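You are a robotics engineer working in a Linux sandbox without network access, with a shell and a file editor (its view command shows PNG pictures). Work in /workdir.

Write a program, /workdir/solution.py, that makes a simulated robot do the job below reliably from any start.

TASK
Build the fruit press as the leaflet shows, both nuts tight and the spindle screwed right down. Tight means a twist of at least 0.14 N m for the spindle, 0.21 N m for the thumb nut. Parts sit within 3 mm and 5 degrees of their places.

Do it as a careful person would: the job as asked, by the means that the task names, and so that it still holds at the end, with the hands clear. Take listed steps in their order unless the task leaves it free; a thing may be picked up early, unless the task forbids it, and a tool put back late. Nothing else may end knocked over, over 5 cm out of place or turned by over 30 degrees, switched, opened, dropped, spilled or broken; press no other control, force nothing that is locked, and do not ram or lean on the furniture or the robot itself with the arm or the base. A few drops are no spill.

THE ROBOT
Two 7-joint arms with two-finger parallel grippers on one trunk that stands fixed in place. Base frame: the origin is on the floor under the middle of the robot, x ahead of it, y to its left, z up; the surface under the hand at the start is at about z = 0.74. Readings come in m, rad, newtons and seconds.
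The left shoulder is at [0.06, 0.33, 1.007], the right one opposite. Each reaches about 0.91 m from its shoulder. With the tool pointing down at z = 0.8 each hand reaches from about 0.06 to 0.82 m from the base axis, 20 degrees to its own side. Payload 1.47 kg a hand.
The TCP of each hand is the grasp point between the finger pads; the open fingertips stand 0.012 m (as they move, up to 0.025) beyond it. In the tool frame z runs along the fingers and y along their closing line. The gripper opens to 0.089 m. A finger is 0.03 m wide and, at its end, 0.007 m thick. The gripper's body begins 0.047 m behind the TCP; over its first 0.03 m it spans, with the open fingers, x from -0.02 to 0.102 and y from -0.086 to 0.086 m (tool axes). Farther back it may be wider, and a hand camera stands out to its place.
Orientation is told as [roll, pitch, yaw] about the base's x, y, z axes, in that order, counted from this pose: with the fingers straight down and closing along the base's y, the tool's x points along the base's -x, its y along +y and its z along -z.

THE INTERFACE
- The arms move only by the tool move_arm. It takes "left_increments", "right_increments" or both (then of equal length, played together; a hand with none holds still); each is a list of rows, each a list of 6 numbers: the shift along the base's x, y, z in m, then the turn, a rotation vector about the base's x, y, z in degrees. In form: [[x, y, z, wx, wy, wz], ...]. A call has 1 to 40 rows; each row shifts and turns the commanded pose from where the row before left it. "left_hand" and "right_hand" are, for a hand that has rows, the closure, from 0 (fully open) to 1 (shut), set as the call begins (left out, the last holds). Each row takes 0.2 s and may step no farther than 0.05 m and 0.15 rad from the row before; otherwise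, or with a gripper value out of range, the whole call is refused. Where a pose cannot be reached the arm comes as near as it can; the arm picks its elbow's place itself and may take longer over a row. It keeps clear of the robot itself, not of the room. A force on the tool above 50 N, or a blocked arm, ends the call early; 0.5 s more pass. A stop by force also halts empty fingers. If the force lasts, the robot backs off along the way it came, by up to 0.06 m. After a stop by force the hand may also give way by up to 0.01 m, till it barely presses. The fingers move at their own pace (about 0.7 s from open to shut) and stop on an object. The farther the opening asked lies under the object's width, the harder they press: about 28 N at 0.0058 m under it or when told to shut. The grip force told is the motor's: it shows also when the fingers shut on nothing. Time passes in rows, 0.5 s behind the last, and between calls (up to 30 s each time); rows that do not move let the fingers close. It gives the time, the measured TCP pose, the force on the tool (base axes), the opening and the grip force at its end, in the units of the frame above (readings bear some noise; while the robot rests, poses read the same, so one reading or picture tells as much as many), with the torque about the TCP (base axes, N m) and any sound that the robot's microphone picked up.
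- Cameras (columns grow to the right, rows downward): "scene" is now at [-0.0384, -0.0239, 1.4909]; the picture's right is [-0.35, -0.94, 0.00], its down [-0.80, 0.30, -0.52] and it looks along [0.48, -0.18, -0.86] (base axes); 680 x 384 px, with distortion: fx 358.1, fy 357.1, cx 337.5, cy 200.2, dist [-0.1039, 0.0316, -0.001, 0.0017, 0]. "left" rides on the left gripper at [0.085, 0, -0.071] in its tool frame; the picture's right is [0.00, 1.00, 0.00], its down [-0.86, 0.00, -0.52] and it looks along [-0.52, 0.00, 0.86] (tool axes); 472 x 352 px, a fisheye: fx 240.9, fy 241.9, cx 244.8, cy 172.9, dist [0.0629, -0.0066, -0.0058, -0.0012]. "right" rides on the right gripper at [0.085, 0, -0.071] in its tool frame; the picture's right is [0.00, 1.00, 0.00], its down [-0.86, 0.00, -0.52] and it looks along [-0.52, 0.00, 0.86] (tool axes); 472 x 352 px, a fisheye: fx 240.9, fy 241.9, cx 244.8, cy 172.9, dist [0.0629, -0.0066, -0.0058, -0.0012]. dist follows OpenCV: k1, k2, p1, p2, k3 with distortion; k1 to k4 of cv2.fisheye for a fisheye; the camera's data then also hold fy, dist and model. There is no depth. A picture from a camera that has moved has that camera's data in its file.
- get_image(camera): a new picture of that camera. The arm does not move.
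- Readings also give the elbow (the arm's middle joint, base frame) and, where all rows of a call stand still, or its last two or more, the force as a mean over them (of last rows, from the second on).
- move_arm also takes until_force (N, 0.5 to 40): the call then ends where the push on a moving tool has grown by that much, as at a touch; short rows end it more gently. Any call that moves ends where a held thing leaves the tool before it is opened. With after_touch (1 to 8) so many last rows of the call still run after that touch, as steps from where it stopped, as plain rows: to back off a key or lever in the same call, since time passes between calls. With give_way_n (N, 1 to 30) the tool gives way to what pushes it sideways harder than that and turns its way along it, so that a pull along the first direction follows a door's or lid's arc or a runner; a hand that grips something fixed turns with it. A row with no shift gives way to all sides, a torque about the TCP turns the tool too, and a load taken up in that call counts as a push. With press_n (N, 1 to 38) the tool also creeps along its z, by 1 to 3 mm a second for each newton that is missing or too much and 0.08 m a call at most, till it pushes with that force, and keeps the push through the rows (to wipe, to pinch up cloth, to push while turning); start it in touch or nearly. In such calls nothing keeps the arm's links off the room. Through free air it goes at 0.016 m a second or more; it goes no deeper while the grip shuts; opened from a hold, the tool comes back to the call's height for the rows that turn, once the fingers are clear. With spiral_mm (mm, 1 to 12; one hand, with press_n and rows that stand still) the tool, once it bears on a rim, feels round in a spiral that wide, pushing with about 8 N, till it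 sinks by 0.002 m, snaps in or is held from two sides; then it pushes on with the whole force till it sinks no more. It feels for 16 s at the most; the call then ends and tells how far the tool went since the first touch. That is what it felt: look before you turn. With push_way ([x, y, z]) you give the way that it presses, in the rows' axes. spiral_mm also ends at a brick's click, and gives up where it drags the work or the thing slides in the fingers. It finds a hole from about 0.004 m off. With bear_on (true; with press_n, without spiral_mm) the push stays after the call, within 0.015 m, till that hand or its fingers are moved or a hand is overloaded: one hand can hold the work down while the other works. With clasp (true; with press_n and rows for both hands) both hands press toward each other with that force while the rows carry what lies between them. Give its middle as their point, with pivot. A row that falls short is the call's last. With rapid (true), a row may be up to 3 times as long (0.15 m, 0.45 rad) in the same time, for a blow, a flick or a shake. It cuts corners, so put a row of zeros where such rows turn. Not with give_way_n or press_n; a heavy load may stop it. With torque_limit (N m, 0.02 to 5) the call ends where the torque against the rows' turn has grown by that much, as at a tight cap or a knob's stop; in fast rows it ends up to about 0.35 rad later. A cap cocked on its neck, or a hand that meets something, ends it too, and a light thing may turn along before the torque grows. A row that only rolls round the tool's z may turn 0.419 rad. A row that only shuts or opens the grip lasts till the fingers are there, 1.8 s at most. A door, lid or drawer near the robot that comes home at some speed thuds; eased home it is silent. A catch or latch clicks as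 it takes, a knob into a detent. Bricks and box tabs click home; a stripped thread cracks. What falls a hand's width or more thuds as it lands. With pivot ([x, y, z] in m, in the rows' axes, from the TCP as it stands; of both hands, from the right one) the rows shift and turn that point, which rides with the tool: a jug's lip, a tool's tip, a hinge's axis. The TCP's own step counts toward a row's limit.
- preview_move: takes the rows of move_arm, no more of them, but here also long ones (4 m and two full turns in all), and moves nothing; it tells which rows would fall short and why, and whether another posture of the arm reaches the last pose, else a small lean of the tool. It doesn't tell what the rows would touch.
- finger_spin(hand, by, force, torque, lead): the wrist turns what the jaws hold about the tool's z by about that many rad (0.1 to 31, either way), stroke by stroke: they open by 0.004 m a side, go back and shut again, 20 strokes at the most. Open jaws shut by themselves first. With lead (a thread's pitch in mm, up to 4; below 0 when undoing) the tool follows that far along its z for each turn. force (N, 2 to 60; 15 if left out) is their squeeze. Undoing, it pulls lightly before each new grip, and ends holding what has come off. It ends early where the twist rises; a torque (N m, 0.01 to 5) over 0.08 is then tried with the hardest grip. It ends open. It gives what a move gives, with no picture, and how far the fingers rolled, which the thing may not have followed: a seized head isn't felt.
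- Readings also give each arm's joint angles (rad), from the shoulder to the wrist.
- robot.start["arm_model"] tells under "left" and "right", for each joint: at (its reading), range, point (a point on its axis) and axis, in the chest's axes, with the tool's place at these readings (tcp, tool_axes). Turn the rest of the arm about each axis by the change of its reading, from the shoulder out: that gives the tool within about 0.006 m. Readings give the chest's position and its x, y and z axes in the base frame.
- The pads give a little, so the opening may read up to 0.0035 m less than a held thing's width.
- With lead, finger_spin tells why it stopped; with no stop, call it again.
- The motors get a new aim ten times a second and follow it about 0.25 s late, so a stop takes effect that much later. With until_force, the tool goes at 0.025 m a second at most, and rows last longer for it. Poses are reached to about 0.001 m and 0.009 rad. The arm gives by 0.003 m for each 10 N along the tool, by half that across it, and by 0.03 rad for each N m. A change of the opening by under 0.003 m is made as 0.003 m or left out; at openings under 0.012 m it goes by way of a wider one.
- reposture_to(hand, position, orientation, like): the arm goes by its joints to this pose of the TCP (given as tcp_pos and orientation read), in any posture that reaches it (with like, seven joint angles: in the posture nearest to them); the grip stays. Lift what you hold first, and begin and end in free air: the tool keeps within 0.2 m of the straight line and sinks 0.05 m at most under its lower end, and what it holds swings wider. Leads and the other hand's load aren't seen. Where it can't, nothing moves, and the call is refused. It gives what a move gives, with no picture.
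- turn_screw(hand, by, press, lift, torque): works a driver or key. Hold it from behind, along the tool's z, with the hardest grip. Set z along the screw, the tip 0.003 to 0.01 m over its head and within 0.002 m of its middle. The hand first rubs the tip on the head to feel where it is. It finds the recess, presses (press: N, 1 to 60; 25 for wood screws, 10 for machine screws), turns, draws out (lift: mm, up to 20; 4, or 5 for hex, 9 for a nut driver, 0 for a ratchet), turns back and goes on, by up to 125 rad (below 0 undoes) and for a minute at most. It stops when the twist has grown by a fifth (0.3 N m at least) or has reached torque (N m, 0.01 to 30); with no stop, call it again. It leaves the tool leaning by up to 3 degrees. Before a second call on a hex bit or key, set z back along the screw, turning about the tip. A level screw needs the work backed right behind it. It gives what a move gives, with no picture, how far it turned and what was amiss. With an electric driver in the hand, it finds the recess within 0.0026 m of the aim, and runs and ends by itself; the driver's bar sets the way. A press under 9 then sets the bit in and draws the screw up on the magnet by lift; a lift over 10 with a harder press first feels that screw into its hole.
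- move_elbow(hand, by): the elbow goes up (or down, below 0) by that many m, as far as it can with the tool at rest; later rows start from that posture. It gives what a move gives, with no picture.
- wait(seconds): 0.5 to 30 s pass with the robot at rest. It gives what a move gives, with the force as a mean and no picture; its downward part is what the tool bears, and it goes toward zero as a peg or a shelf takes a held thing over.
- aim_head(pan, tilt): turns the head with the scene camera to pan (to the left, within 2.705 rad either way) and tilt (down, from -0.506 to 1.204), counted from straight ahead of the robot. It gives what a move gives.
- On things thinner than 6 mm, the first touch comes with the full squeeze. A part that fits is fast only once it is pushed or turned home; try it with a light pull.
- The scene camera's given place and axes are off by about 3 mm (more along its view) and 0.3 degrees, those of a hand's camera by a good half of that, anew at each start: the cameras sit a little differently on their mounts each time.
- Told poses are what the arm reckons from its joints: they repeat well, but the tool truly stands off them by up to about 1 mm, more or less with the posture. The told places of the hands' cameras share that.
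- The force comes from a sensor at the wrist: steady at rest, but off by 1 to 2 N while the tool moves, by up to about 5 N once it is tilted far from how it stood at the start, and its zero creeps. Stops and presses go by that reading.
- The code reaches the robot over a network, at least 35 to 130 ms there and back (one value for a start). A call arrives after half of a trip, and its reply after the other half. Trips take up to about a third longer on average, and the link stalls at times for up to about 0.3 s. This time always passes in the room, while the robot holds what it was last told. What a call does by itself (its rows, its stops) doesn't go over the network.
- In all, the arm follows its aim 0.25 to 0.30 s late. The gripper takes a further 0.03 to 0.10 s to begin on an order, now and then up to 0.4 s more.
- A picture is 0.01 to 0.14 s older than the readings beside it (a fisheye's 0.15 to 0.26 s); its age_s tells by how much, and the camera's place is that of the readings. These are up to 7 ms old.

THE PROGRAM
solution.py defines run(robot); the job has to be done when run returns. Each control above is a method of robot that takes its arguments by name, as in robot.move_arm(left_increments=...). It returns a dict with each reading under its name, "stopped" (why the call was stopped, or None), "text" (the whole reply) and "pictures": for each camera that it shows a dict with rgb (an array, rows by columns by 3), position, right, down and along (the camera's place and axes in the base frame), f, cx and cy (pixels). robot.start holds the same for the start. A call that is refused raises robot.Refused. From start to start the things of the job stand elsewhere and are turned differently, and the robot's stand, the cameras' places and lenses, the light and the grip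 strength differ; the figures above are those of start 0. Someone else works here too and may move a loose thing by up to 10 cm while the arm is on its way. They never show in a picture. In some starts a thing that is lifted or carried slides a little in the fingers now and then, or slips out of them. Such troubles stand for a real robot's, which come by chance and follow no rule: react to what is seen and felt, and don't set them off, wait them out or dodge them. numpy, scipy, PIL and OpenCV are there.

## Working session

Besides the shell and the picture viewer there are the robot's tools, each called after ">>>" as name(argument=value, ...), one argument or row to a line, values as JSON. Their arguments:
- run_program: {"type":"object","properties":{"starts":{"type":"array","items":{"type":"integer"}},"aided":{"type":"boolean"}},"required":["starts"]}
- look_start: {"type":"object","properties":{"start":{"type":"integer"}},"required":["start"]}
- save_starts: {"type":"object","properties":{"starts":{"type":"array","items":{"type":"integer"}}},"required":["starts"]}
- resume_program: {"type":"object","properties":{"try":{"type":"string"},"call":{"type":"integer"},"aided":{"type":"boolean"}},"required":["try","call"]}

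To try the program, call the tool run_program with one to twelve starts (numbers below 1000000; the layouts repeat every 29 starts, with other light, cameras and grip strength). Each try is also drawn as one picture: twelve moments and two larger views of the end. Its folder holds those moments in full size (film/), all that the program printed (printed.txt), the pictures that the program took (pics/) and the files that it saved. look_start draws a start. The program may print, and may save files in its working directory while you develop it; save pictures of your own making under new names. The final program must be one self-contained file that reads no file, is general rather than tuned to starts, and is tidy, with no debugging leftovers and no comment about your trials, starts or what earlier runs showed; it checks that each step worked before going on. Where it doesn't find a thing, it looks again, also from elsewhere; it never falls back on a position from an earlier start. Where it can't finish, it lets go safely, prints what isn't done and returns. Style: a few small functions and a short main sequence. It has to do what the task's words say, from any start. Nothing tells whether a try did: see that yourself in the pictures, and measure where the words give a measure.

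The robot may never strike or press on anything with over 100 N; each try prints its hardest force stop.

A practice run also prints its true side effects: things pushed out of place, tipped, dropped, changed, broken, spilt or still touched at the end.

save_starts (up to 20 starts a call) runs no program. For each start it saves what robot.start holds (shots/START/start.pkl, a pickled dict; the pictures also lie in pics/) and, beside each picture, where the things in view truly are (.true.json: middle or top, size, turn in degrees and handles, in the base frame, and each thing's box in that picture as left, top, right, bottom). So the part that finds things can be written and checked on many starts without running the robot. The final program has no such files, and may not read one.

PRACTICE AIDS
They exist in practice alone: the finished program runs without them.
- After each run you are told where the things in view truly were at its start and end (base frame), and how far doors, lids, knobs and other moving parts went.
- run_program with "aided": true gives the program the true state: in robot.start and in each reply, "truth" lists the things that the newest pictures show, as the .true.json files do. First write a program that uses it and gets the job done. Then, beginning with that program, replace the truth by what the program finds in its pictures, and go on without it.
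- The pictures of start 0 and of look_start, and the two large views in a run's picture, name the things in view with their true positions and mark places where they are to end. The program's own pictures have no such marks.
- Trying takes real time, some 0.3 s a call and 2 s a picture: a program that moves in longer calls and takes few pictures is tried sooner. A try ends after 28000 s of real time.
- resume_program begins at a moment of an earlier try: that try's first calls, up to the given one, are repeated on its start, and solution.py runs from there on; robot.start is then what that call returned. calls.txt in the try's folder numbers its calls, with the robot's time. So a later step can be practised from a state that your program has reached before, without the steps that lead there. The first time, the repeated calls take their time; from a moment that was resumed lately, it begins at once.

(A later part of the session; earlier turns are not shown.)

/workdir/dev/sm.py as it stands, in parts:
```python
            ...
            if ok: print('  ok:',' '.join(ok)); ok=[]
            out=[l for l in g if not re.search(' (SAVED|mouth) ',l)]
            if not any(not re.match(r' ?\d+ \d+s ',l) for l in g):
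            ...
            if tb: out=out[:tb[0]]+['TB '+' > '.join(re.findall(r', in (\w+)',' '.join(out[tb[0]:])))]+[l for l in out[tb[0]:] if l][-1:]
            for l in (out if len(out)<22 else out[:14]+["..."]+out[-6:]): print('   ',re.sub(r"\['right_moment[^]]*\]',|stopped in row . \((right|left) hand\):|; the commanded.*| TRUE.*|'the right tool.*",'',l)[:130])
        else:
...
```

```bash
cd /workdir; sed -i 's/out if len(out)<22 else out\[:14\]+\["..."\]+out\[-6:\]/out if len(out)<16 else out[:10]+["..."]+out[-4:]/; s/(SAVED|mouth) /(SAVED|mouth|gripped) /' dev/sm.py; python dev/sm.py 024_start11 024_start14 024_start16 024_start17 | cut -c1-115 | awk 'NR<=150'
```

```text
== 024_start11 9 plans; last: 
     30 77s PLAN plate base [0. 0. 34.] r x0 z17 lean0 c0.0 tw5/-6 st0.44
     32 84s hover plate 0.65 [0.01 -0.73 0.] [0. 0. 0.]
    plate:  the held thing left the tool
     44 102s lies at plate 0.66 [-1.2 0.03 -2.79] [-0.45 -0.26 0.01]
  ok: pla
     70 143s PLAN block base [0. 0. 48.] r x0 z100 lean0 c0.0 tw-3/-6 st0.55
     72 147s hover block 0.78 [-0.39 0.01 0.] [0. 0. 0.]
    block:  the held thing left the tool
     84 165s lies at block 0.07 [-0.33 0.25 0.99] [-0.45 0.84 0.04]
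     86 170s found block 0.81+0.57 [604.88 -716.24 756.18] t90 0.64+0.30 [603.25 -729.14 760.96] t91
     92 181s found block 0.82+0.77 [603.78 -716.11 761.08] t91 0.65+0.39 [604.43 -698.4 762.24] t89
     92 181s PLAN block base [0. 0. 48.] r x-6 z100 lean30 c0.4 tw-97/-7 st0.50
     96 190s hover block 0.60 [-0.32 -0.98 -1.94] [-0.06 -0.19 0.44]
     106 207s in hand block 0.81 foot [3.5 -2.18 -0.01] [-0.68 -0.18 -0.1]
     109 210s anchor 0.71 [-0.09 0.02 -0.25] [0. 0. 0.12]
     114 217s touch [-0.71 0.57 28.9] [0.4 0.2 0.8] 44.10
     120 221s in hand block 0.79 foot [-0.1 -0.17 -0.26] [-0.06 -0.16 -0.02]
     123 224s anchor 0.74 [0.5 -0.06 0.25] [0. 0. 0.06]
     128 231s touch [-0.12 0.31 28.14] [0.3 -0.3 0.6] 44.10
     134 235s in hand block 0.82 foot [0.11 0.03 -0.07] [-0.02 0.08 0.02]
     137 239s anchor 0.74 [0.13 0.32 -0.03] [0. 0. 0.14]
    ...
     179 281s anchor 0.72 [0.17 0.33 0.18] [0. 0. 0.16]
     184 286s touch [0.09 -0.1 28.61] [-0.2 -0.1 0.9] 44.10
    block: the block does not go in
     191 306s found block 0.85+0.59 [617.45 -300.5 805.] t0 0.54+0.56 [422.77 -350.64 761.71] t91
     191 306s PLAN block base [0. 0. 48.] r x-3 z100 lean15 c0.1 tw-3/-6 st0.56
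     195 314s hover block 0.73 [-0.2 -1.39 0.] [0. 0. 0.]
     208 329s in hand block 0.81 foot [1.49 -0.5 -1.32] [0.13 -1.32 -0.08]
     211 333s anchor 0.80 [0.37 0.08 -0.17] [0. 0. 0.1]
     216 339s touch [0.34 -0.3 28.48] [0. 0. 0.1] 43.70
     222 344s in hand block 0.82 foot [-0.27 0.27 -0.03] [0.05 0.03 -0.01]
     225 347s anchor 0.77 [0.25 0.07 0.23] [0. 0. 0.09]
     230 354s touch [0.22 0.31 28.35] [0.3 -0.2 0.1] 43.30
     236 358s in hand block 0.83 foot [0.58 -0.78 -0.62] [-0.31 -0.14 0.02]
     239 362s anchor 0.77 [0.14 -0.03 -0.34] [0. 0. 0.09]
    ...
     281 405s anchor 0.77 [0.24 -0.07 0.02] [0. 0. 0.06]
     285 410s touch [0.11 -0.33 28.21] [-0.4 -0.3 -0.4] 43.30
    block: the block does not go in
     296 437s lies at block 0.67 [-0.24 -1.28 -2.76] [-0.19 -1. 0.87]
     296 437s PLAN block base [0. 0. 48.] r x3 z100 lean-15 c0.1 tw14/-7 st0.42
     298 441s hover block 0.68 [0.04 -0.66 -0.] [-0. -0. 0.]
     309 455s in hand block 0.72 foot [-1.74 -0.06 0.5] [0.2 0.31 0.1]
     312 458s anchor 0.77 [0.27 0.19 0.36] [0. 0. 0.05]
     317 464s touch [0.56 -0.01 26.81] [-0.6 -0.6 -0.2] 43.30
     323 469s in hand block 0.71 foot [-0.02 -0.29 0.1] [0.05 0.03 0.1]
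     326 473s anchor 0.76 [0.32 0.06 0.41] [0. 0. 0.06]
     331 479s touch [0.47 0.03 26.55] [-0.7 -0.6 -0.2] 43.30
     337 484s in hand block 0.74 foot [-0.54 0.46 -1.12] [0.28 -0.09 0.06]
     340 487s anchor 0.75 [0.34 0.09 0.38] [0. 0. 0.06]
    ...
     382 532s anchor 0.74 [0.15 0.14 0.48] [0. 0. 0.06]
     387 538s touch [0.48 0.25 25.78] [-1.1 -0.8 -0.1] 43.30
    block: the block does not go in
     398 565s lies at block 0.68 [0.62 0.92 0.4] [-0.16 -0.02 -0.14]
     398 565s PLAN block base [0. 0. 48.] l x9 z100 lean-45 c1.0 tw8/33 st0.60
     414 593s calibrated left 0.78 [0.09 1.49 0.04] [0.04 -0.07 -0.28] [466.4 -170.4 740.7] [0. 0. 0.2]
     416 598s hover block 0.59 [-0.52 0.08 0.] [-0. 0. -0.]
     429 614s in hand block 0.73 foot [-0.32 0.07 -0.29] [0.11 0.58 0.03]
     432 617s anchor 0.70 [-0.61 -0.2 -0.32] [0. 0. 0.03]
     435 622s touch [0.28 -0.74 25.68] [0.3 -1.2 0.7] 44.10
     441 626s in hand block 0.79 foot [-0.01 0.09 0.12] [0.19 -0.08 -0.09]
     444 630s anchor 0.72 [0.26 -0.02 0.24] [0. 0. -0.]
     449 637s touch [0.79 0.09 25.33] [0.2 -1.5 0.] 44.10
     455 642s in hand block 0.76 foot [0.02 -0.03 -0.09] [-0.04 0.12 0.13]
    ...
     500 690s anchor 0.72 [0.27 -0.08 0.58] [0. 0. -0.]
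     505 697s touch [0.34 -0.01 24.75] [-0.2 -1.1 0.4] 43.70
    block: the block does not go in
     520 733s lies at block 0.65 [-1.6 -0.48 -0.] [0.02 0.02 0.06]
     520 733s PLAN block base [0. 0. 48.] r x0 z100 lean0 c0.0 tw-2/-6 st0.48
     522 737s hover block 0.67 [-1.49 -0.65 0.] [0. 0. 0.]
     533 751s in hand block 0.69 foot [-0.37 -0.08 0.23] [0.23 0.29 0.06]
     536 754s anchor 0.78 [0.48 -0.02 0.37] [0. 0. 0.07]
     541 761s touch [0.28 -0.14 27.5] [-0.8 -0.5 0.] 44.10
     547 766s in hand block 0.71 foot [0.81 0.69 0.11] [0.72 -0.12 0.14]
     550 769s anchor 0.74 [0.4 0.15 0.22] [0. 0. 0.1]
     555 776s touch [0.02 0.11 27.87] [-0.9 -0.9 -0.4] 44.10
     561 780s in hand block 0.70 foot [-0.68 -0.79 -0.29] [-0.62 -0.02 -0.08]
     564 784s anchor 0.77 [0.22 0.01 0.24] [0. 0. 0.09]
    ...
     606 828s anchor 0.75 [0.15 0.06 0.32] [0. 0. 0.08]
     611 834s touch [-0.41 -0.13 27.2] [-0.7 -1. -0.4] 43.70
    block: the block does not go in
     622 861s lies at block 0.67 [1.8 1.36 -0.57] [0.05 -0.08 -0.07]
     622 861s PLAN block base [0. 0. 48.] l x-9 z100 lean45 c1.0 tw139/-90 st0.62
     628 874s hover block 0.58 [-0.07 -2.29 0.] [-0. 0. -0.]
     642 897s in hand block 0.68 foot [3.87 1.55 3.18] [0.58 -0.88 0.05]
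     645 901s anchor 0.63 [-0.57 -0.14 0.22] [0. 0. 0.05]
     650 907s touch [-0.38 -0.44 26.49] [-0.1 -0.9 0.8] 43.70
     656 912s in hand block 0.82 foot [0.86 -0.27 1.84] [0.03 -0.63 -0.13]
     659 915s anchor 0.65 [-0.68 -0.85 -0.08] [0. 0. 0.14]
     661 918s touch [-0.54 -0.07 28.48] [-0.1 -0.9 0.5] 43.70
     667 922s in hand block 0.82 foot [0.75 -0.09 -0.2] [-0.07 -0.55 0.02]
     670 926s anchor 0.67 [-0.48 0.42 -0.52] [0. 0. -0.04]
    ...
     738 1021s found block 0.79+0.65 [603.71 -80.16 760.93] t99 0.56+0.33 [593.12 -107.11 760.29] t92
     746 1035s found block 0.81+0.76 [601.9 -84.42 760.73] t89 0.60+0.45 [607.73 -69.63 762.38] t90
    TB run > run > mount > install
    <run_path>.Trouble: there is no way to grip the block
== 024_start14 30 plans; last: 
  ok: pla blo sta>t
     111 191s PLAN stave base [55. 0. 34.] r x0 z87 lean-15 c2.1 tw-61/-15 st0.62
     113 196s hover stave 0.72 [2.03 -0.53 0.] [0. 0. 0.38]
    stave: the grip has failed
     126 215s lies at stave 0.43 [-0.02 -0.22 -1.33] [-0.37 0.1 1.49]
     132 227s lies at stave 0.73 [2.14 0.42 -1.3] [-0.12 -0.21 0.04]
     132 227s PLAN stave base [55. 0. 34.] r x0 z87 lean-15 c2.1 tw-61/-15 st0.62
     134 233s hover stave 0.69 [-0.12 0.42 -0.] [0. -0. 0.34]
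    stave: the grip has failed
     144 250s lies at stave 0.43 [0.08 -0.36 -0.2] [-0.18 0.12 0.97]
     150 262s lies at stave 0.74 [0.05 -0.36 -0.37] [-0.06 0.03 0.08]
     150 262s PLAN stave base [55. 0. 34.] r x0 z87 lean-15 c2.1 tw-61/-15 st0.62
     152 268s hover stave 0.75 [-0.32 -0.67 0.] [0. -0. 0.11]
    stave: the grip has failed
     165 287s lies at stave 0.44 [-0.32 -0.77 -2.57] [-0.49 0.44 1.43]
     171 300s lies at stave 0.71 [-0.16 0.14 0.37] [0.01 -0.04 0.17]
  ok: sta
     195 334s PLAN stave base [47.63 27.5 34.] l x-5 z98 lean-15 c4.0 tw-75/-23 st0.61
     211 360s calibrated left 0.74 [-0.71 -0.66 4.58] [-0.17 0.1 0.11] [614.8 -171.7 739.9] [0. 0. 0.11]
     213 366s hover rack 0.67 [0.16 -0.41 0.] [0. 0. -0.19]
     225 381s in hand stave 0.87 foot [-0.56 0.68 -0.23] [0.79 -0.13 -0.01]
     233 390s in hand stave 0.90 foot [-0.32 0.27 -0.07] [0.11 0.02 0.37]
     241 399s in hand stave 0.89 foot [-0.05 -0.08 0.26] [-0.05 0.15 0.32]
     249 409s in hand stave 0.88 foot [-0.21 0.15 -0.88] [-0.1 -0.02 -0.08]
     257 418s in hand stave 0.91 foot [0.57 -0.45 -0.23] [-0.14 -0.18 -0.06]
     265 428s in hand stave 0.89 foot [-0.31 0.1 0.26] [0.04 0.02 -0.16]
    stave: the stave does not go in
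     282 468s lies at stave 0.42 [0.76 -0.09 6.74] [0.59 0.65 -0.62]
     284 473s found stave 0.85+0.73 [743.66 -205.45 795.] t0 0.59+0.32 [729.64 -195.83 795.] t0
     290 484s found stave 0.80+0.62 [743.21 -205.94 795.] t0 0.43+0.36 [679.88 -130.05 795.] t0
  ok: sta
     317 524s PLAN stave base [0. 55. 34.] r x0 z87 lean-15 c2.1 tw-26/73 st0.60
     319 529s hover rack 0.53 [-0.31 -0.02 0.] [0. 0. 0.52]
    stave: the grip has failed
     329 542s found rack 0.79+0.57 [710.92 131.41 748.5] t0 0.64+0.44 [715.44 97.81 748.5] t0
     329 542s PLAN stave base [0. 55. 34.] r x0 z87 lean-15 c2.1 tw-25/73 st0.60
     331 547s hover rack 0.66 [-0.46 0.29 0.] [0. 0. -0.05]
    stave: the grip has failed
     341 560s found rack 0.79+0.57 [711. 131.49 748.5] t0 0.64+0.44 [715.53 97.88 748.5] t0
     341 560s PLAN stave base [0. 55. 34.] r x-0 z87 lean15 c2.1 tw155/-107 st0.60
     343 568s hover rack 0.55 [-1.11 0.73 0.] [0. 0. 0.06]
    stave: the grip has failed
     350 580s found rack 0.81+0.57 [710.75 131.57 748.5] t0 0.65+0.44 [715.26 97.98 748.5] t0
  ok: staL
     377 623s PLAN stave base [-0. -55. 34.] r x0 z87 lean-15 c2.1 tw-26/-103 st0.60
     383 637s hover rack 0.59 [-0.04 -0.28 0.] [0. 0. 0.33]
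    stave: the grip has failed
```

View /workdir/runs/024_start19/film.png

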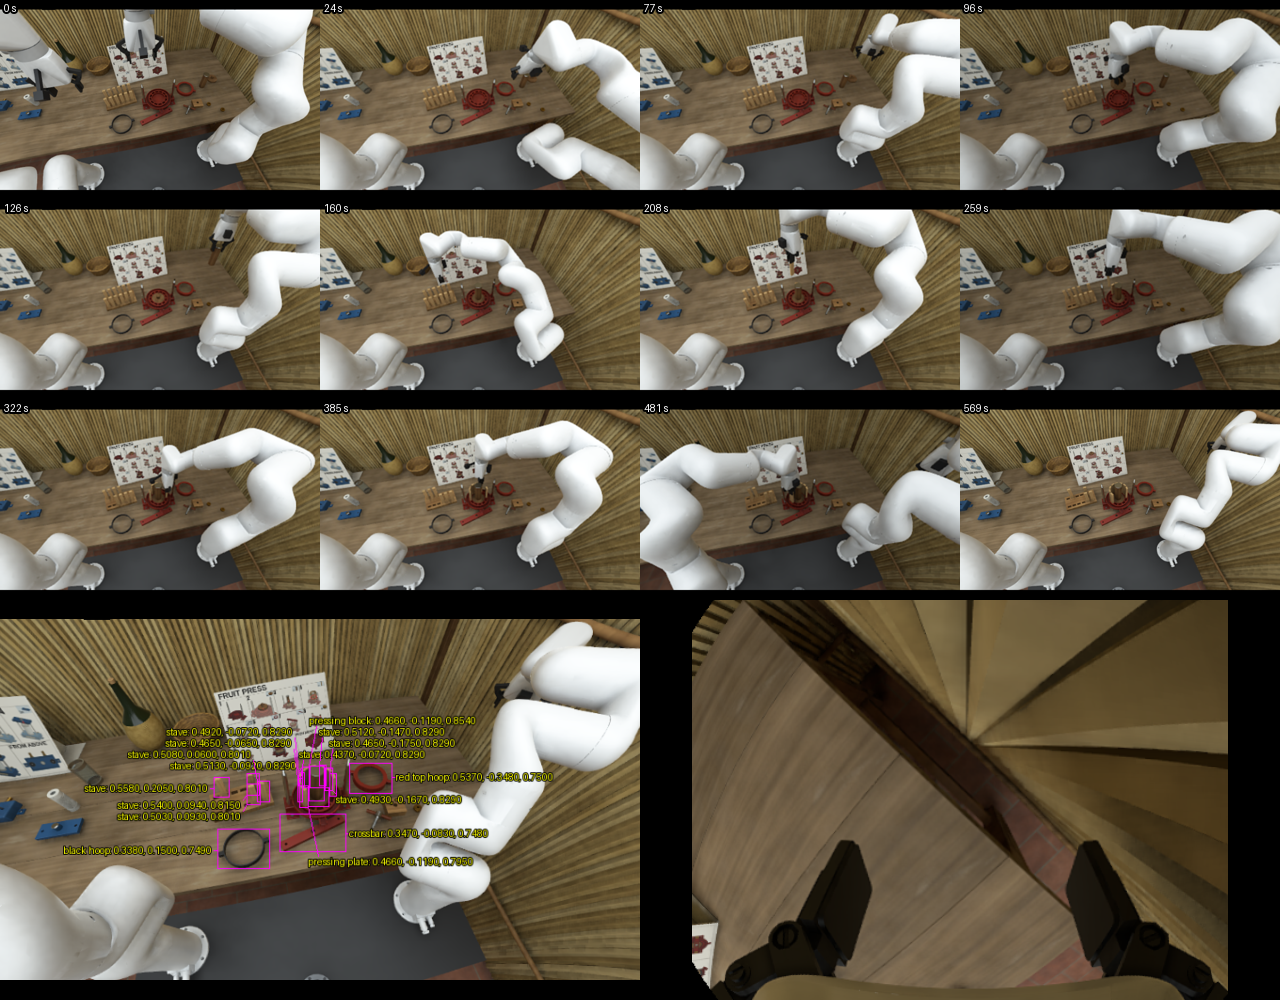

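```bash
cd /workdir; wc -l src/*.py dev/*.py; cat src/geometry.py src/parts.py
```

```text
   151 src/geometry.py
   150 src/hand.py
   130 src/look.py
    16 src/main.py
    44 src/parts.py
   277 src/plan.py
    68 src/search.py
   247 src/steps.py
   120 src/vision.py
    14 dev/an.py
    27 dev/cam.py
    30 dev/common.py
    13 dev/e1.py
    11 dev/e2.py
    10 dev/e3.py
    33 dev/e4.py
     6 dev/ed.py
    23 dev/fits.py
    21 dev/g1.py
     6 dev/g2.py
    26 dev/g3.py
    12 dev/g4.py
    60 dev/geofit.py
    61 dev/hooks.py
     9 dev/ih.py
    42 dev/lib0.py
    14 dev/m_end.py
    22 dev/m_prev.py
    15 dev/mont.py
     8 dev/ms.py
    34 dev/off.py
    10 dev/rk.py
    30 dev/sm.py
    21 dev/sp.py
     9 dev/sv.py
    12 dev/t1.py
    18 dev/t2.py
    32 dev/t3.py
    10 dev/t4.py
    30 dev/t5.py
     7 dev/tail.py
    48 dev/tri.py
    27 dev/tune.py
  1954 total
import contextlib
import copy
import dataclasses
import functools
import itertools

import cv2
import numpy as np
from scipy.spatial.transform import Rotation

MM = 0.001


class Trouble(Exception):
    """A step did not go as it should."""


# ---------------------------------------------------------------- frames and shapes

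def frame(at=(0, 0, 0), turn=(0, 0, 0)):
    """A pose as a 4x4 matrix, from a place and a rotation vector in degrees."""
    pose = np.eye(4)
    pose[:3, :3] = Rotation.from_rotvec(turn, degrees=True).as_matrix()
    pose[:3, 3] = at
    return pose


def yawed(degrees):
    return frame(turn=(0, 0, degrees))


def shifted(pose, x=0.0, y=0.0, z=0.0):
    return frame((x, y, z)) @ pose


def inverse(pose):
    return np.linalg.inv(pose)


def apply(pose, points):
    return np.asarray(points) @ pose[:3, :3].T + pose[:3, 3]


def turn_of(pose):
    return Rotation.from_matrix(pose[:3, :3]).as_rotvec(degrees=True)


def around(radius, degrees, z=0):
    return radius * np.cos(np.radians(degrees)), radius * np.sin(np.radians(degrees)), z


def bearing_of(vector):
    return np.degrees(np.arctan2(vector[1], vector[0]))


def wrapped(degrees):
    return (degrees + 180) % 360 - 180


def apart(one, other):
    return np.linalg.norm(one[:3, 3] - other[:3, 3])


def both(make):
    return [make(-1), make(1)]


class Solid:
    """A box or a rod, or a hole of that form, within a part. Sizes and places are in mm."""

    def __init__(self, size, heights, at=(0, 0, 0), turn=(0, 0, 0), hole=False, seen=True):
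        self.round, self.hole, self.seen = np.isscalar(size), hole, seen
        self.half = np.r_[np.broadcast_to(size, 2), heights[1] - heights[0]] * MM / 2
        self.pose = frame(np.multiply(at, MM), turn) @ frame((0, 0, np.mean(heights) * MM))
        self.back = inverse(self.pose)

    def distance(self, points):
        over = np.abs(self.back[:3, :3] @ points.T + self.back[:3, 3:])
        over = [np.hypot(*over[:2]), over[2]] if self.round else over
        over = over - self.half[int(self.round):, None]
        return np.sqrt((np.maximum(over, 0) ** 2).sum(0)) + np.minimum(over.max(0), 0)

    def edges(self, eye, step):
        """Points along the edges and the outline seen from the eye, and their directions."""
        points, ways, lines = [], [], []
        if self.round:
            radius, height = self.half[1:]
            angle = np.linspace(0, 2 * np.pi, max(12, round(6.3 * radius / step)), endpoint=False)
            for z in (-height, height):
                points.append(np.c_[radius * np.cos(angle), radius * np.sin(angle), 0 * angle + z])
                ways.append(np.c_[-np.sin(angle), np.cos(angle), 0 * angle])
            x, y, _ = apply(self.back, eye)
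            spread = np.degrees(np.arccos(radius / max(radius, np.hypot(x, y))))
            if not self.hole:
                lines = both(lambda s: (around(radius, bearing_of((x, y)) + s * spread), 2))
        else:
            for axis, a, b in itertools.product(range(3), (-1, 1), (-1, 1)):
                lines.append((np.roll([0, a, b], axis) * self.half, axis))
        for middle, axis in lines:
            count = max(1, round(2 * self.half[axis] / step))
            along = (2 * np.arange(count) + 1 - count) / (count + 0.5) * self.half[axis]
            points.append(middle + np.outer(along, np.eye(3)[axis]))
            ways.append(np.tile(np.eye(3)[axis], (count, 1)))
        return apply(self.pose, np.vstack(points)), np.vstack(ways) @ self.pose[:3, :3].T


class Shape:
    """Solids and holes, taken in their order. `points` lie along all of its edges."""

    def __init__(self, *solids):
        self.solids = solids
        points = np.vstack([solid.edges(eye, 4 * MM)[0] for solid in solids for eye in np.diag((9, 9, 0))[:1 + solid.round]])
        self.low, self.high, self.radius = points.min(0), points.max(0), np.linalg.norm(points, axis=1).max()
        self.points = points[np.abs(self.distance(points)) < 0.2 * MM]

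    def distance(self, points, horizon=0.02):
        """The signed distance of points from the shape, up to a horizon."""
        near = np.all((points > self.low - horizon) & (points < self.high + horizon), -1)
        result, close = np.full(near.shape, float(horizon)), points[near]
        gaps = result[near]
        for solid in self.solids if len(close) else ():
            own = solid.distance(close)
            gaps = np.maximum(gaps, -own) if solid.hole else np.minimum(gaps, own)
        result[near] = gaps
        return result

    def edges(self, eye, step):
        points, ways = map(np.vstack, zip(*(solid.edges(eye, step) for solid in self.solids if solid.seen)))
        real = np.abs(self.distance(points)) < 0.2 * MM
        return points[real], ways[real]


def hidden(eye, points, bodies):
    """Which points lie behind one of the bodies, given as (shape, pose) pairs."""
    length = np.linalg.norm(eye - points, axis=1, keepdims=True)
    steps = np.c_[np.arange(1, 30, 2) * MM + 0 * length, 0.032 + np.linspace(0, 1, 70) * (length - 0.07)]
    rays = points[:, None] + (steps / length)[..., None] * (eye - points)[:, None]
    behind = np.zeros(len(points), bool)
    for shape, pose in bodies:
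        behind[~behind] = shape.distance(apply(inverse(pose), rays[~behind]), 0).min(1) < -0.2 * MM
    return behind


def gap(shape, pose, bodies):
    """The least distance between a shape and the bodies, below 0 where they overlap."""
    gaps = [0.02]
    for other, place in bodies:
        if apart(pose, place) < shape.radius + other.radius + 0.02:
            gaps += [other.distance(apply(inverse(place) @ pose, shape.points)).min(),
                     shape.distance(apply(inverse(pose) @ place, other.points)).min()]
    return min(gaps)


# ---------------------------------------------------------------- the kit

TABLE_Z = 0.74
BASE = Shape(*both(lambda s: Solid((100, 40), (0, 7), (0, s * 94, 0))),
             *both(lambda s: Solid((40, 24), (7, 32), (0, s * 100, 0))),
             Solid((30, 22), (28, 37), (-101, 0, 0), seen=False),
             Solid(176, (30, 46)), Solid(168, (34, 47), hole=True),
             Solid(136, (34, 50)), Solid(90, (34, 50), hole=True),
             *[Solid((12.6, 22.6), (34, 50), around(55, a), (0, 0, a), hole=True) for a in range(0, 360, 30)],
             *both(lambda s: Solid(14, (32, 184), (0, s * 100, 0))),
             *both(lambda s: Solid(7, (184, 214), (0, s * 100, 0))))
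PLATE = Shape(Solid(87.5, (0, 14.5)), Solid(24, (14, 42)))
BLOCK = Shape(Solid(44, (0, 131)), Solid(25, (-1, 29), hole=True, seen=False))
STAVE_SIZES = ((22, 12), (3, 107)), ((19, 9), (0, 110))
STAVE = Shape(*[Solid(*sizes) for sizes in STAVE_SIZES])
LUGS = both(lambda s: Solid((20, 14), (2, 18), (s * 74, 0, 0)))
BLACK_HOOP = Shape(*LUGS, Solid(134, (0, 18)), Solid(126, (0, 18), hole=True), Solid(126, (-30, 50), hole=True, seen=False))
RED_HOOP = Shape(*LUGS, Solid(132, (0, 21)), Solid(126, (0, 18), hole=True), Solid(100, (17, 21), hole=True),
                 Solid(100, (-30, 50), hole=True, seen=False))
BAR = Shape(Solid((232, 32), (0, 16)), Solid(14.5, (0, 16), hole=True),
            *both(lambda s: Solid(8.4, (0, 16), (s * 100, 0, 0), hole=True)))
NUT = Shape(Solid(18, (0, 6), seen=False), Solid(28, (6, 18)), Solid(8, (0, 18), hole=True))
SPINDLE = Shape(Solid(13.2, (0, 48)), Solid(24.3, (47.5, 66)), Solid(20.5, (47.5, 68)),
                Solid(13.6, (-45, 45), (0, 0, 57.5), (0, 90, 0)))
HOLDER = Shape(Solid((70, 60), (0, 30)), Solid(15, (4, 30), hole=True))
POCKETS = [frame((x * MM, y * MM, 6 * MM)) for x in range(-85, 86, 34) for y in (-36, 36)]
RACK = Shape(Solid((223, 118), (0, 17)), *[Solid((23, 13), (0, 11), p[:3, 3] / MM, hole=True) for p in POCKETS])
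LEAFLET = Shape(Solid((60, 450), (0, 370), (26, 0, -15), (0, 30, 0)))

LYING_BLOCK = [frame((0, 0, 22 * MM), (90, 0, 0)) @ frame((0, 0, -65 * MM))]
LYING_STAVE = [frame((0, 0, z * MM), (90, 0, 0)) @ frame((0, 0, -55 * MM), (0, 0, roll)) for z, roll in ((6, 0), (11, 90))]
LYING_SPINDLE = [frame((0, 0, 12.5 * MM), (-84, 0, 0)) @ frame((0, 0, -58 * MM), (0, 0, roll)) for roll in (-6, 6)]

# Bounds of redness, blueness and brightness, counted from the table's.
RED = (0.3, 3), (-0.6, 1), (-3, 1)
HANDLE = (0.22, 3), (-0.8, 0.2), (-3, 1)
BLACK = (-1, -0.08), (0.08, 2), (-3, -0.2)
STEEL = (-1, -0.08), (0.12, 2), (-0.3, 3)
PAPER = (-1, -0.08), (0.12, 2), (0.2, 3)
BRASS = (-0.05, 0.3), (-3, -0.3), (-1, 3)
DARK_WOOD = (0.06, 0.3), (-0.45, -0.06), (-1, 0.4)
PALE_WOOD = (0, 0.25), (-0.45, -0.06), (-0.3, 1)
```

```bash
cd /workdir; cat src/vision.py src/search.py
```

```text
# ---------------------------------------------------------------- pictures

def table_grid(low, high, step):
    xs, ys = np.meshgrid(np.arange(low[0], high[0], step), np.arange(low[1], high[1], step), indexing="ij")
    return np.stack([xs, ys, 0 * xs + TABLE_Z], -1)


class View:
    """A picture with its camera. `blockers` are the (shape, pose) pairs that ride in front of it."""

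    def __init__(self, picture, mount, blockers):
        self.lens, self.mount, self.blockers, self.tool = picture, mount, blockers, blockers[0][1]
        self.told = frame(picture["position"])
        axes = np.array([picture[name] for name in ("right", "down", "along")]).T
        self.told[:3, :3] = Rotation.from_matrix(axes).as_matrix()
        self.image = cv2.GaussianBlur(picture["rgb"].astype(np.float32), (0, 0), 0.6)
        self.images = [self.image]
        red, green, blue = np.moveaxis(np.log(self.image + 6), -1, 0)
        self.tones = np.stack([red - green, blue - green, green], -1)
        pixels = self.project(table_grid((0.25, -0.75), (0.85, 0.4), 0.01))
        self.tones -= np.median(self.sample(pixels, self.tones)[self.sample(pixels, self.clear()) > 0.5], 0)

    @property
    def pose(self):
        return self.told @ self.mount

    def project(self, points, camera=None):
        x, y, z = np.moveaxis(apply(inverse(self.pose if camera is None else camera), points), -1, 0)
        radius = np.hypot(x, y) + 1e-9
        angle = np.minimum(np.arctan2(radius, z), 1.3)
        scale = angle * np.polyval([*self.lens["dist"][::-1], 1], angle ** 2) / radius
        return np.stack([self.lens["cx"] + self.lens["f"] * x * scale, self.lens["cy"] + self.lens["fy"] * y * scale], -1)

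    def inside(self, pixels, margin=6):
        return np.all((pixels > margin) & (pixels < np.subtract(self.image.shape[1::-1], margin)), -1)

    def sample(self, pixels, image):
        return cv2.remap(image, pixels.astype(np.float32), None, cv2.INTER_LINEAR, borderMode=cv2.BORDER_CONSTANT)

    def clear(self, others=()):
        """A mask of the pixels that show neither the hand nor one of the other bodies."""
        mask = np.pad(np.ones(np.subtract(self.image.shape[:2], 8), np.float32), 4)
        for shape, pose in [*self.blockers, *others]:
            for solid in [solid for solid in shape.solids if solid.distance(apply(inverse(pose), [self.pose[:3, 3]])) > 0.03]:
                pixels = self.project(apply(pose, solid.edges(np.ones(3), 5 * MM)[0]))
                if not solid.hole and self.inside(pixels).any():
                    cv2.fillConvexPoly(mask, cv2.convexHull(np.int32(pixels[self.inside(pixels, -40)] + 0.5)), 0)
        return cv2.erode(mask, np.ones((3, 3)))

    def outline(self, shape, pose, others, step):
        """The edge points of a shape that this picture should show, in the shape's own frame."""
        eye = self.pose[:3, 3]
        points, ways = shape.edges(apply(inverse(pose), eye), step)
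        keep = self.inside(self.project(apply(pose, points)))
        keep[keep] = ~hidden(eye, apply(pose, points[keep]), [(shape, pose), *self.blockers, *others])
        return points[keep], ways[keep]

    def nearest_edges(self, pixels, normals, reach):
        """For each pixel, how far along its normal an edge lies in all images, and how clear it is."""
        offsets = np.arange(-reach - 1, reach + 1.1, 0.5)
        line = pixels[:, None] + offsets[:, None] * normals[:, None]
        along = normals[:, None, ::-1] * (1, -1)
        profile = np.mean([[self.sample(line + side * along, image) for image in self.images] for side in (-1.2, 0, 1.2)], 0)
        slopes = np.linalg.norm(profile[:, :, 2:] - profile[:, :, :-2], axis=-1) / (profile.mean((2, 3))[..., None] + 30)
        slope = 1 / np.mean(1 / (slopes + 1e-4), 0)
        before, here, after = slope[:, :-2], slope[:, 1:-1], slope[:, 2:]
        peaks = np.where((here >= before) & (here > after), here, 0)
        best = np.argmax(np.sqrt(peaks) * np.exp(-(offsets[2:-2] / reach) ** 2), axis=1)
        before, here, after, peak = (a[np.arange(len(best)), best] for a in (before, here, after, peaks))
        between = np.clip(0.25 * (before - after) / np.minimum(before - 2 * here + after, -1e-6), -0.25, 0.25)
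        return offsets[2:-2][best] + between, np.clip((peak - 0.02) / 0.06, 0, 1)


def adjust(views, shape, model, spread, others, start, reaches):
    """Find the values for which model(view, values), a pose and a camera, lays a shape's edges on
    those in the pictures. Returns them and how well the edges that fix them show, from 0 to 1."""
    values, step = np.array(start, float), np.linalg.norm(shape.high - shape.low) / 70
    outlines = [(view, *view.outline(shape, model(view, values)[0], others, step)) for view in views]
    outlines = [outline for outline in outlines if len(outline[1]) > 5]
    if not outlines:
        return values, 0.0

    def pixels_of(view, points, change=0):
        pose, camera = model(view, values + change)
        return view.project(apply(pose, points), camera)

    for reach in reaches:
        rows = []
        for view, points, ways in outlines:
            pixels = pixels_of(view, points)
            normals = (pixels_of(view, points + ways * step) - pixels)[:, ::-1] * (1, -1)
            spacing = np.linalg.norm(normals, axis=1, keepdims=True) + 1e-9
            normals /= spacing
            slopes = [((pixels_of(view, points, change / 100) - pixels) * normals).sum(1) * 100 for change in np.diag(spread)]
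            rows.append(np.column_stack([*view.nearest_edges(pixels, normals, reach), np.minimum(spacing, 2), *slopes]))
        gaps, clarity, share, slopes = np.split(np.vstack(rows), [1, 2, 3], axis=1)
        change, so_far, prior = np.zeros((len(spread), 1)), (values / np.maximum(spread, 1e-9))[:, None], np.eye(len(spread))
        for _ in range(6):
            weighted = slopes * share * clarity / (1 + ((gaps - slopes @ change) / (0.3 * reach)) ** 2)
            change = np.linalg.solve(weighted.T @ slopes + prior, weighted.T @ gaps - so_far)
        values = values + change[:, 0] * spread
    leverage = (share * slopes @ np.linalg.inv(slopes.T @ (share * slopes) + prior) * slopes).sum(1, keepdims=True)
    return values, float(np.average(clarity * np.exp(-(gaps - slopes @ change) ** 2), weights=leverage))


def nudged(pose, values, pivot):
    """A pose shifted (mm) and turned (degrees) in the axes of a pivot."""
    return pivot @ frame(values[:3] * MM, values[3:6]) @ inverse(pivot) @ pose


def fit(views, shape, pose, others, spread, pivot=np.eye(4), starts=((0,) * 6,), reaches=(4, 3, 2, 1.5, 1.5)):
    """The pose near the given one that matches the pictures best, and how well it does. `spread` tells how
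    far it may be off along and about the axes of the pivot, a frame within the shape."""
    pivot = pose @ pivot
    tries = [adjust(views, shape, lambda view, v: (nudged(pose, v, pivot), view.pose), spread, others, start, reaches)
             for start in starts]
    values, match = max(tries, key=lambda found: found[1] + 0.06 * (found is tries[0]))
    return nudged(pose, values, pivot), match


def top_view(views, masks, grid, colour):
    """Likeness to a colour and the edges' doubled direction on a level grid, over all views."""
    (low, high), likeness, edges, total = np.reshape(colour, (-1, 1, 1, 3, 2)).transpose(4, 0, 1, 2, 3), 0, 0, 0.02
    for view, mask in zip(views, masks):
        pixels, way = view.project(grid), view.pose[:3, 3] - grid
        weight = view.sample(pixels, mask) * (0.1 * way[..., 2] / np.linalg.norm(way, axis=-1) ** 3) ** 1.5
        tones = view.sample(pixels, view.tones)
        down, across = np.gradient(tones * (1.5, 1.5, 1), axis=(0, 1))
        square = ((down + 1j * across) ** 2).sum(-1)
        likeness += weight * np.clip(np.minimum(tones - low, high - tones) / (0.06, 0.08, 0.2) + 0.5, 0, 1).prod(-1).max(0)
        edges += weight * square / (np.abs(square) + 0.05 ** 2)
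        total += weight
    return likeness / total, edges / total


def stencils(shape, rest, step):
    """For each level of a shape seen from above: its height, where its colour and its edges lie."""
    sky = np.array([0, 0, 99.0])
    points, ways = shape.edges(apply(inverse(rest), sky), step / 2)
    points, ways = apply(rest, points), ways @ rest[:3, :3].T
    lifted = apply(inverse(rest), points[:, None] + np.outer(np.arange(3, 40, 3) * MM, (0, 0, 1)))
    top = (np.abs(ways[:, 2]) < 0.5) & (shape.distance(lifted)[:, 0] > 0.15 * MM) & (shape.distance(lifted).min(1) > 0)
    points, ways = points[top], ways[top]
    span = int(np.hypot(*points[:, :2].T).max() / step) + 6
    patch = table_grid((-span * step,) * 2, ((span + 0.5) * step,) * 2, step) * (1, 1, 0)
    levels, found = np.round(points[:, 2] / (7 * MM)), []
    for level in [level for level in set(levels) if np.mean(levels == level) > 0.05]:
        here, height = levels == level, points[levels == level, 2].mean()
        below, above = (shape.distance(apply(inverse(rest), patch + (0, 0, height + z))) for z in (-MM, 12 * MM))
        edges = np.zeros(below.shape, complex)
        np.add.at(edges, tuple((points[here, :2] / step + span).round().astype(int).T), -(ways[here] @ (1, -1j, 0)) ** 2)
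        inner, outer = (below < 0) & (above > 0), (below > 3 * MM) & (below < 9 * MM)
        found.append((height, here.mean() * (inner / max(1, inner.sum()) - outer / outer.sum()), edges / len(points)))
    return found


def search(views, shape, colour, rest, yaws, low, high, others=(), count=3, step=2 * MM):
    """The poses on the table where a shape's colour and edges show best, with their scores."""
    grid, masks = table_grid(low, high, step), [view.clear([body for body in others if body[0] is not HOLDER]) for view in views]
    scores = np.zeros((len(yaws), *grid.shape[:2]), np.float32)
    for height, paint, rim in stencils(shape, rest, step):
        likeness, edges = top_view(views, masks, grid + (0, 0, height), colour)
        for score, yaw in zip(scores, yaws):
            turn = cv2.getRotationMatrix2D((len(rim) // 2,) * 2, float(yaw), 1)
            turned = rim * np.exp(-2j * np.radians(yaw))
            for layer, kernel in ((likeness, paint / 2), (edges.real, turned.real), (edges.imag, -turned.imag)):
                kernel = cv2.warpAffine(np.float32(kernel), turn, kernel.shape)
                score += cv2.filter2D(np.float32(layer), -1, kernel, borderType=cv2.BORDER_CONSTANT)
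    best, turn, found = scores.max(0), scores.argmax(0), []
    for _ in range(count):
        at = np.unravel_index(best.argmax(), best.shape)
        found.append((float(best[at]), frame(grid[at], (0, 0, yaws[turn[at]])) @ rest))
        best[np.linalg.norm(grid - grid[at], axis=-1) < 0.02] = -1
    return found


def leaflet_foot(views, low, high, step=4 * MM):
    """The middle of the edge that the leaflet stands on, facing away from the robot."""
    grid = table_grid(low, high, step)
    paper = top_view(views, [view.clear() for view in views], grid, PAPER)[0] > 0.5
    blobs = cv2.findContours(np.uint8(paper), cv2.RETR_EXTERNAL, cv2.CHAIN_APPROX_NONE)[0]
    corners = cv2.approxPolyDP(cv2.convexHull(max(blobs, key=cv2.contourArea)), 3, True)[:, 0]
    corners = grid[corners[:, 1], corners[:, 0]]
    sides = [(a, b) for a, b in zip(corners, np.roll(corners, 1, 0)) if abs(a[1] - b[1]) > 0.15]
    a, b = sorted(min(sides, key=lambda side: side[0][0] + side[1][0]), key=lambda corner: corner[1])
    return frame((a + b) / 2, (0, 0, bearing_of(b - a) - 90))
```

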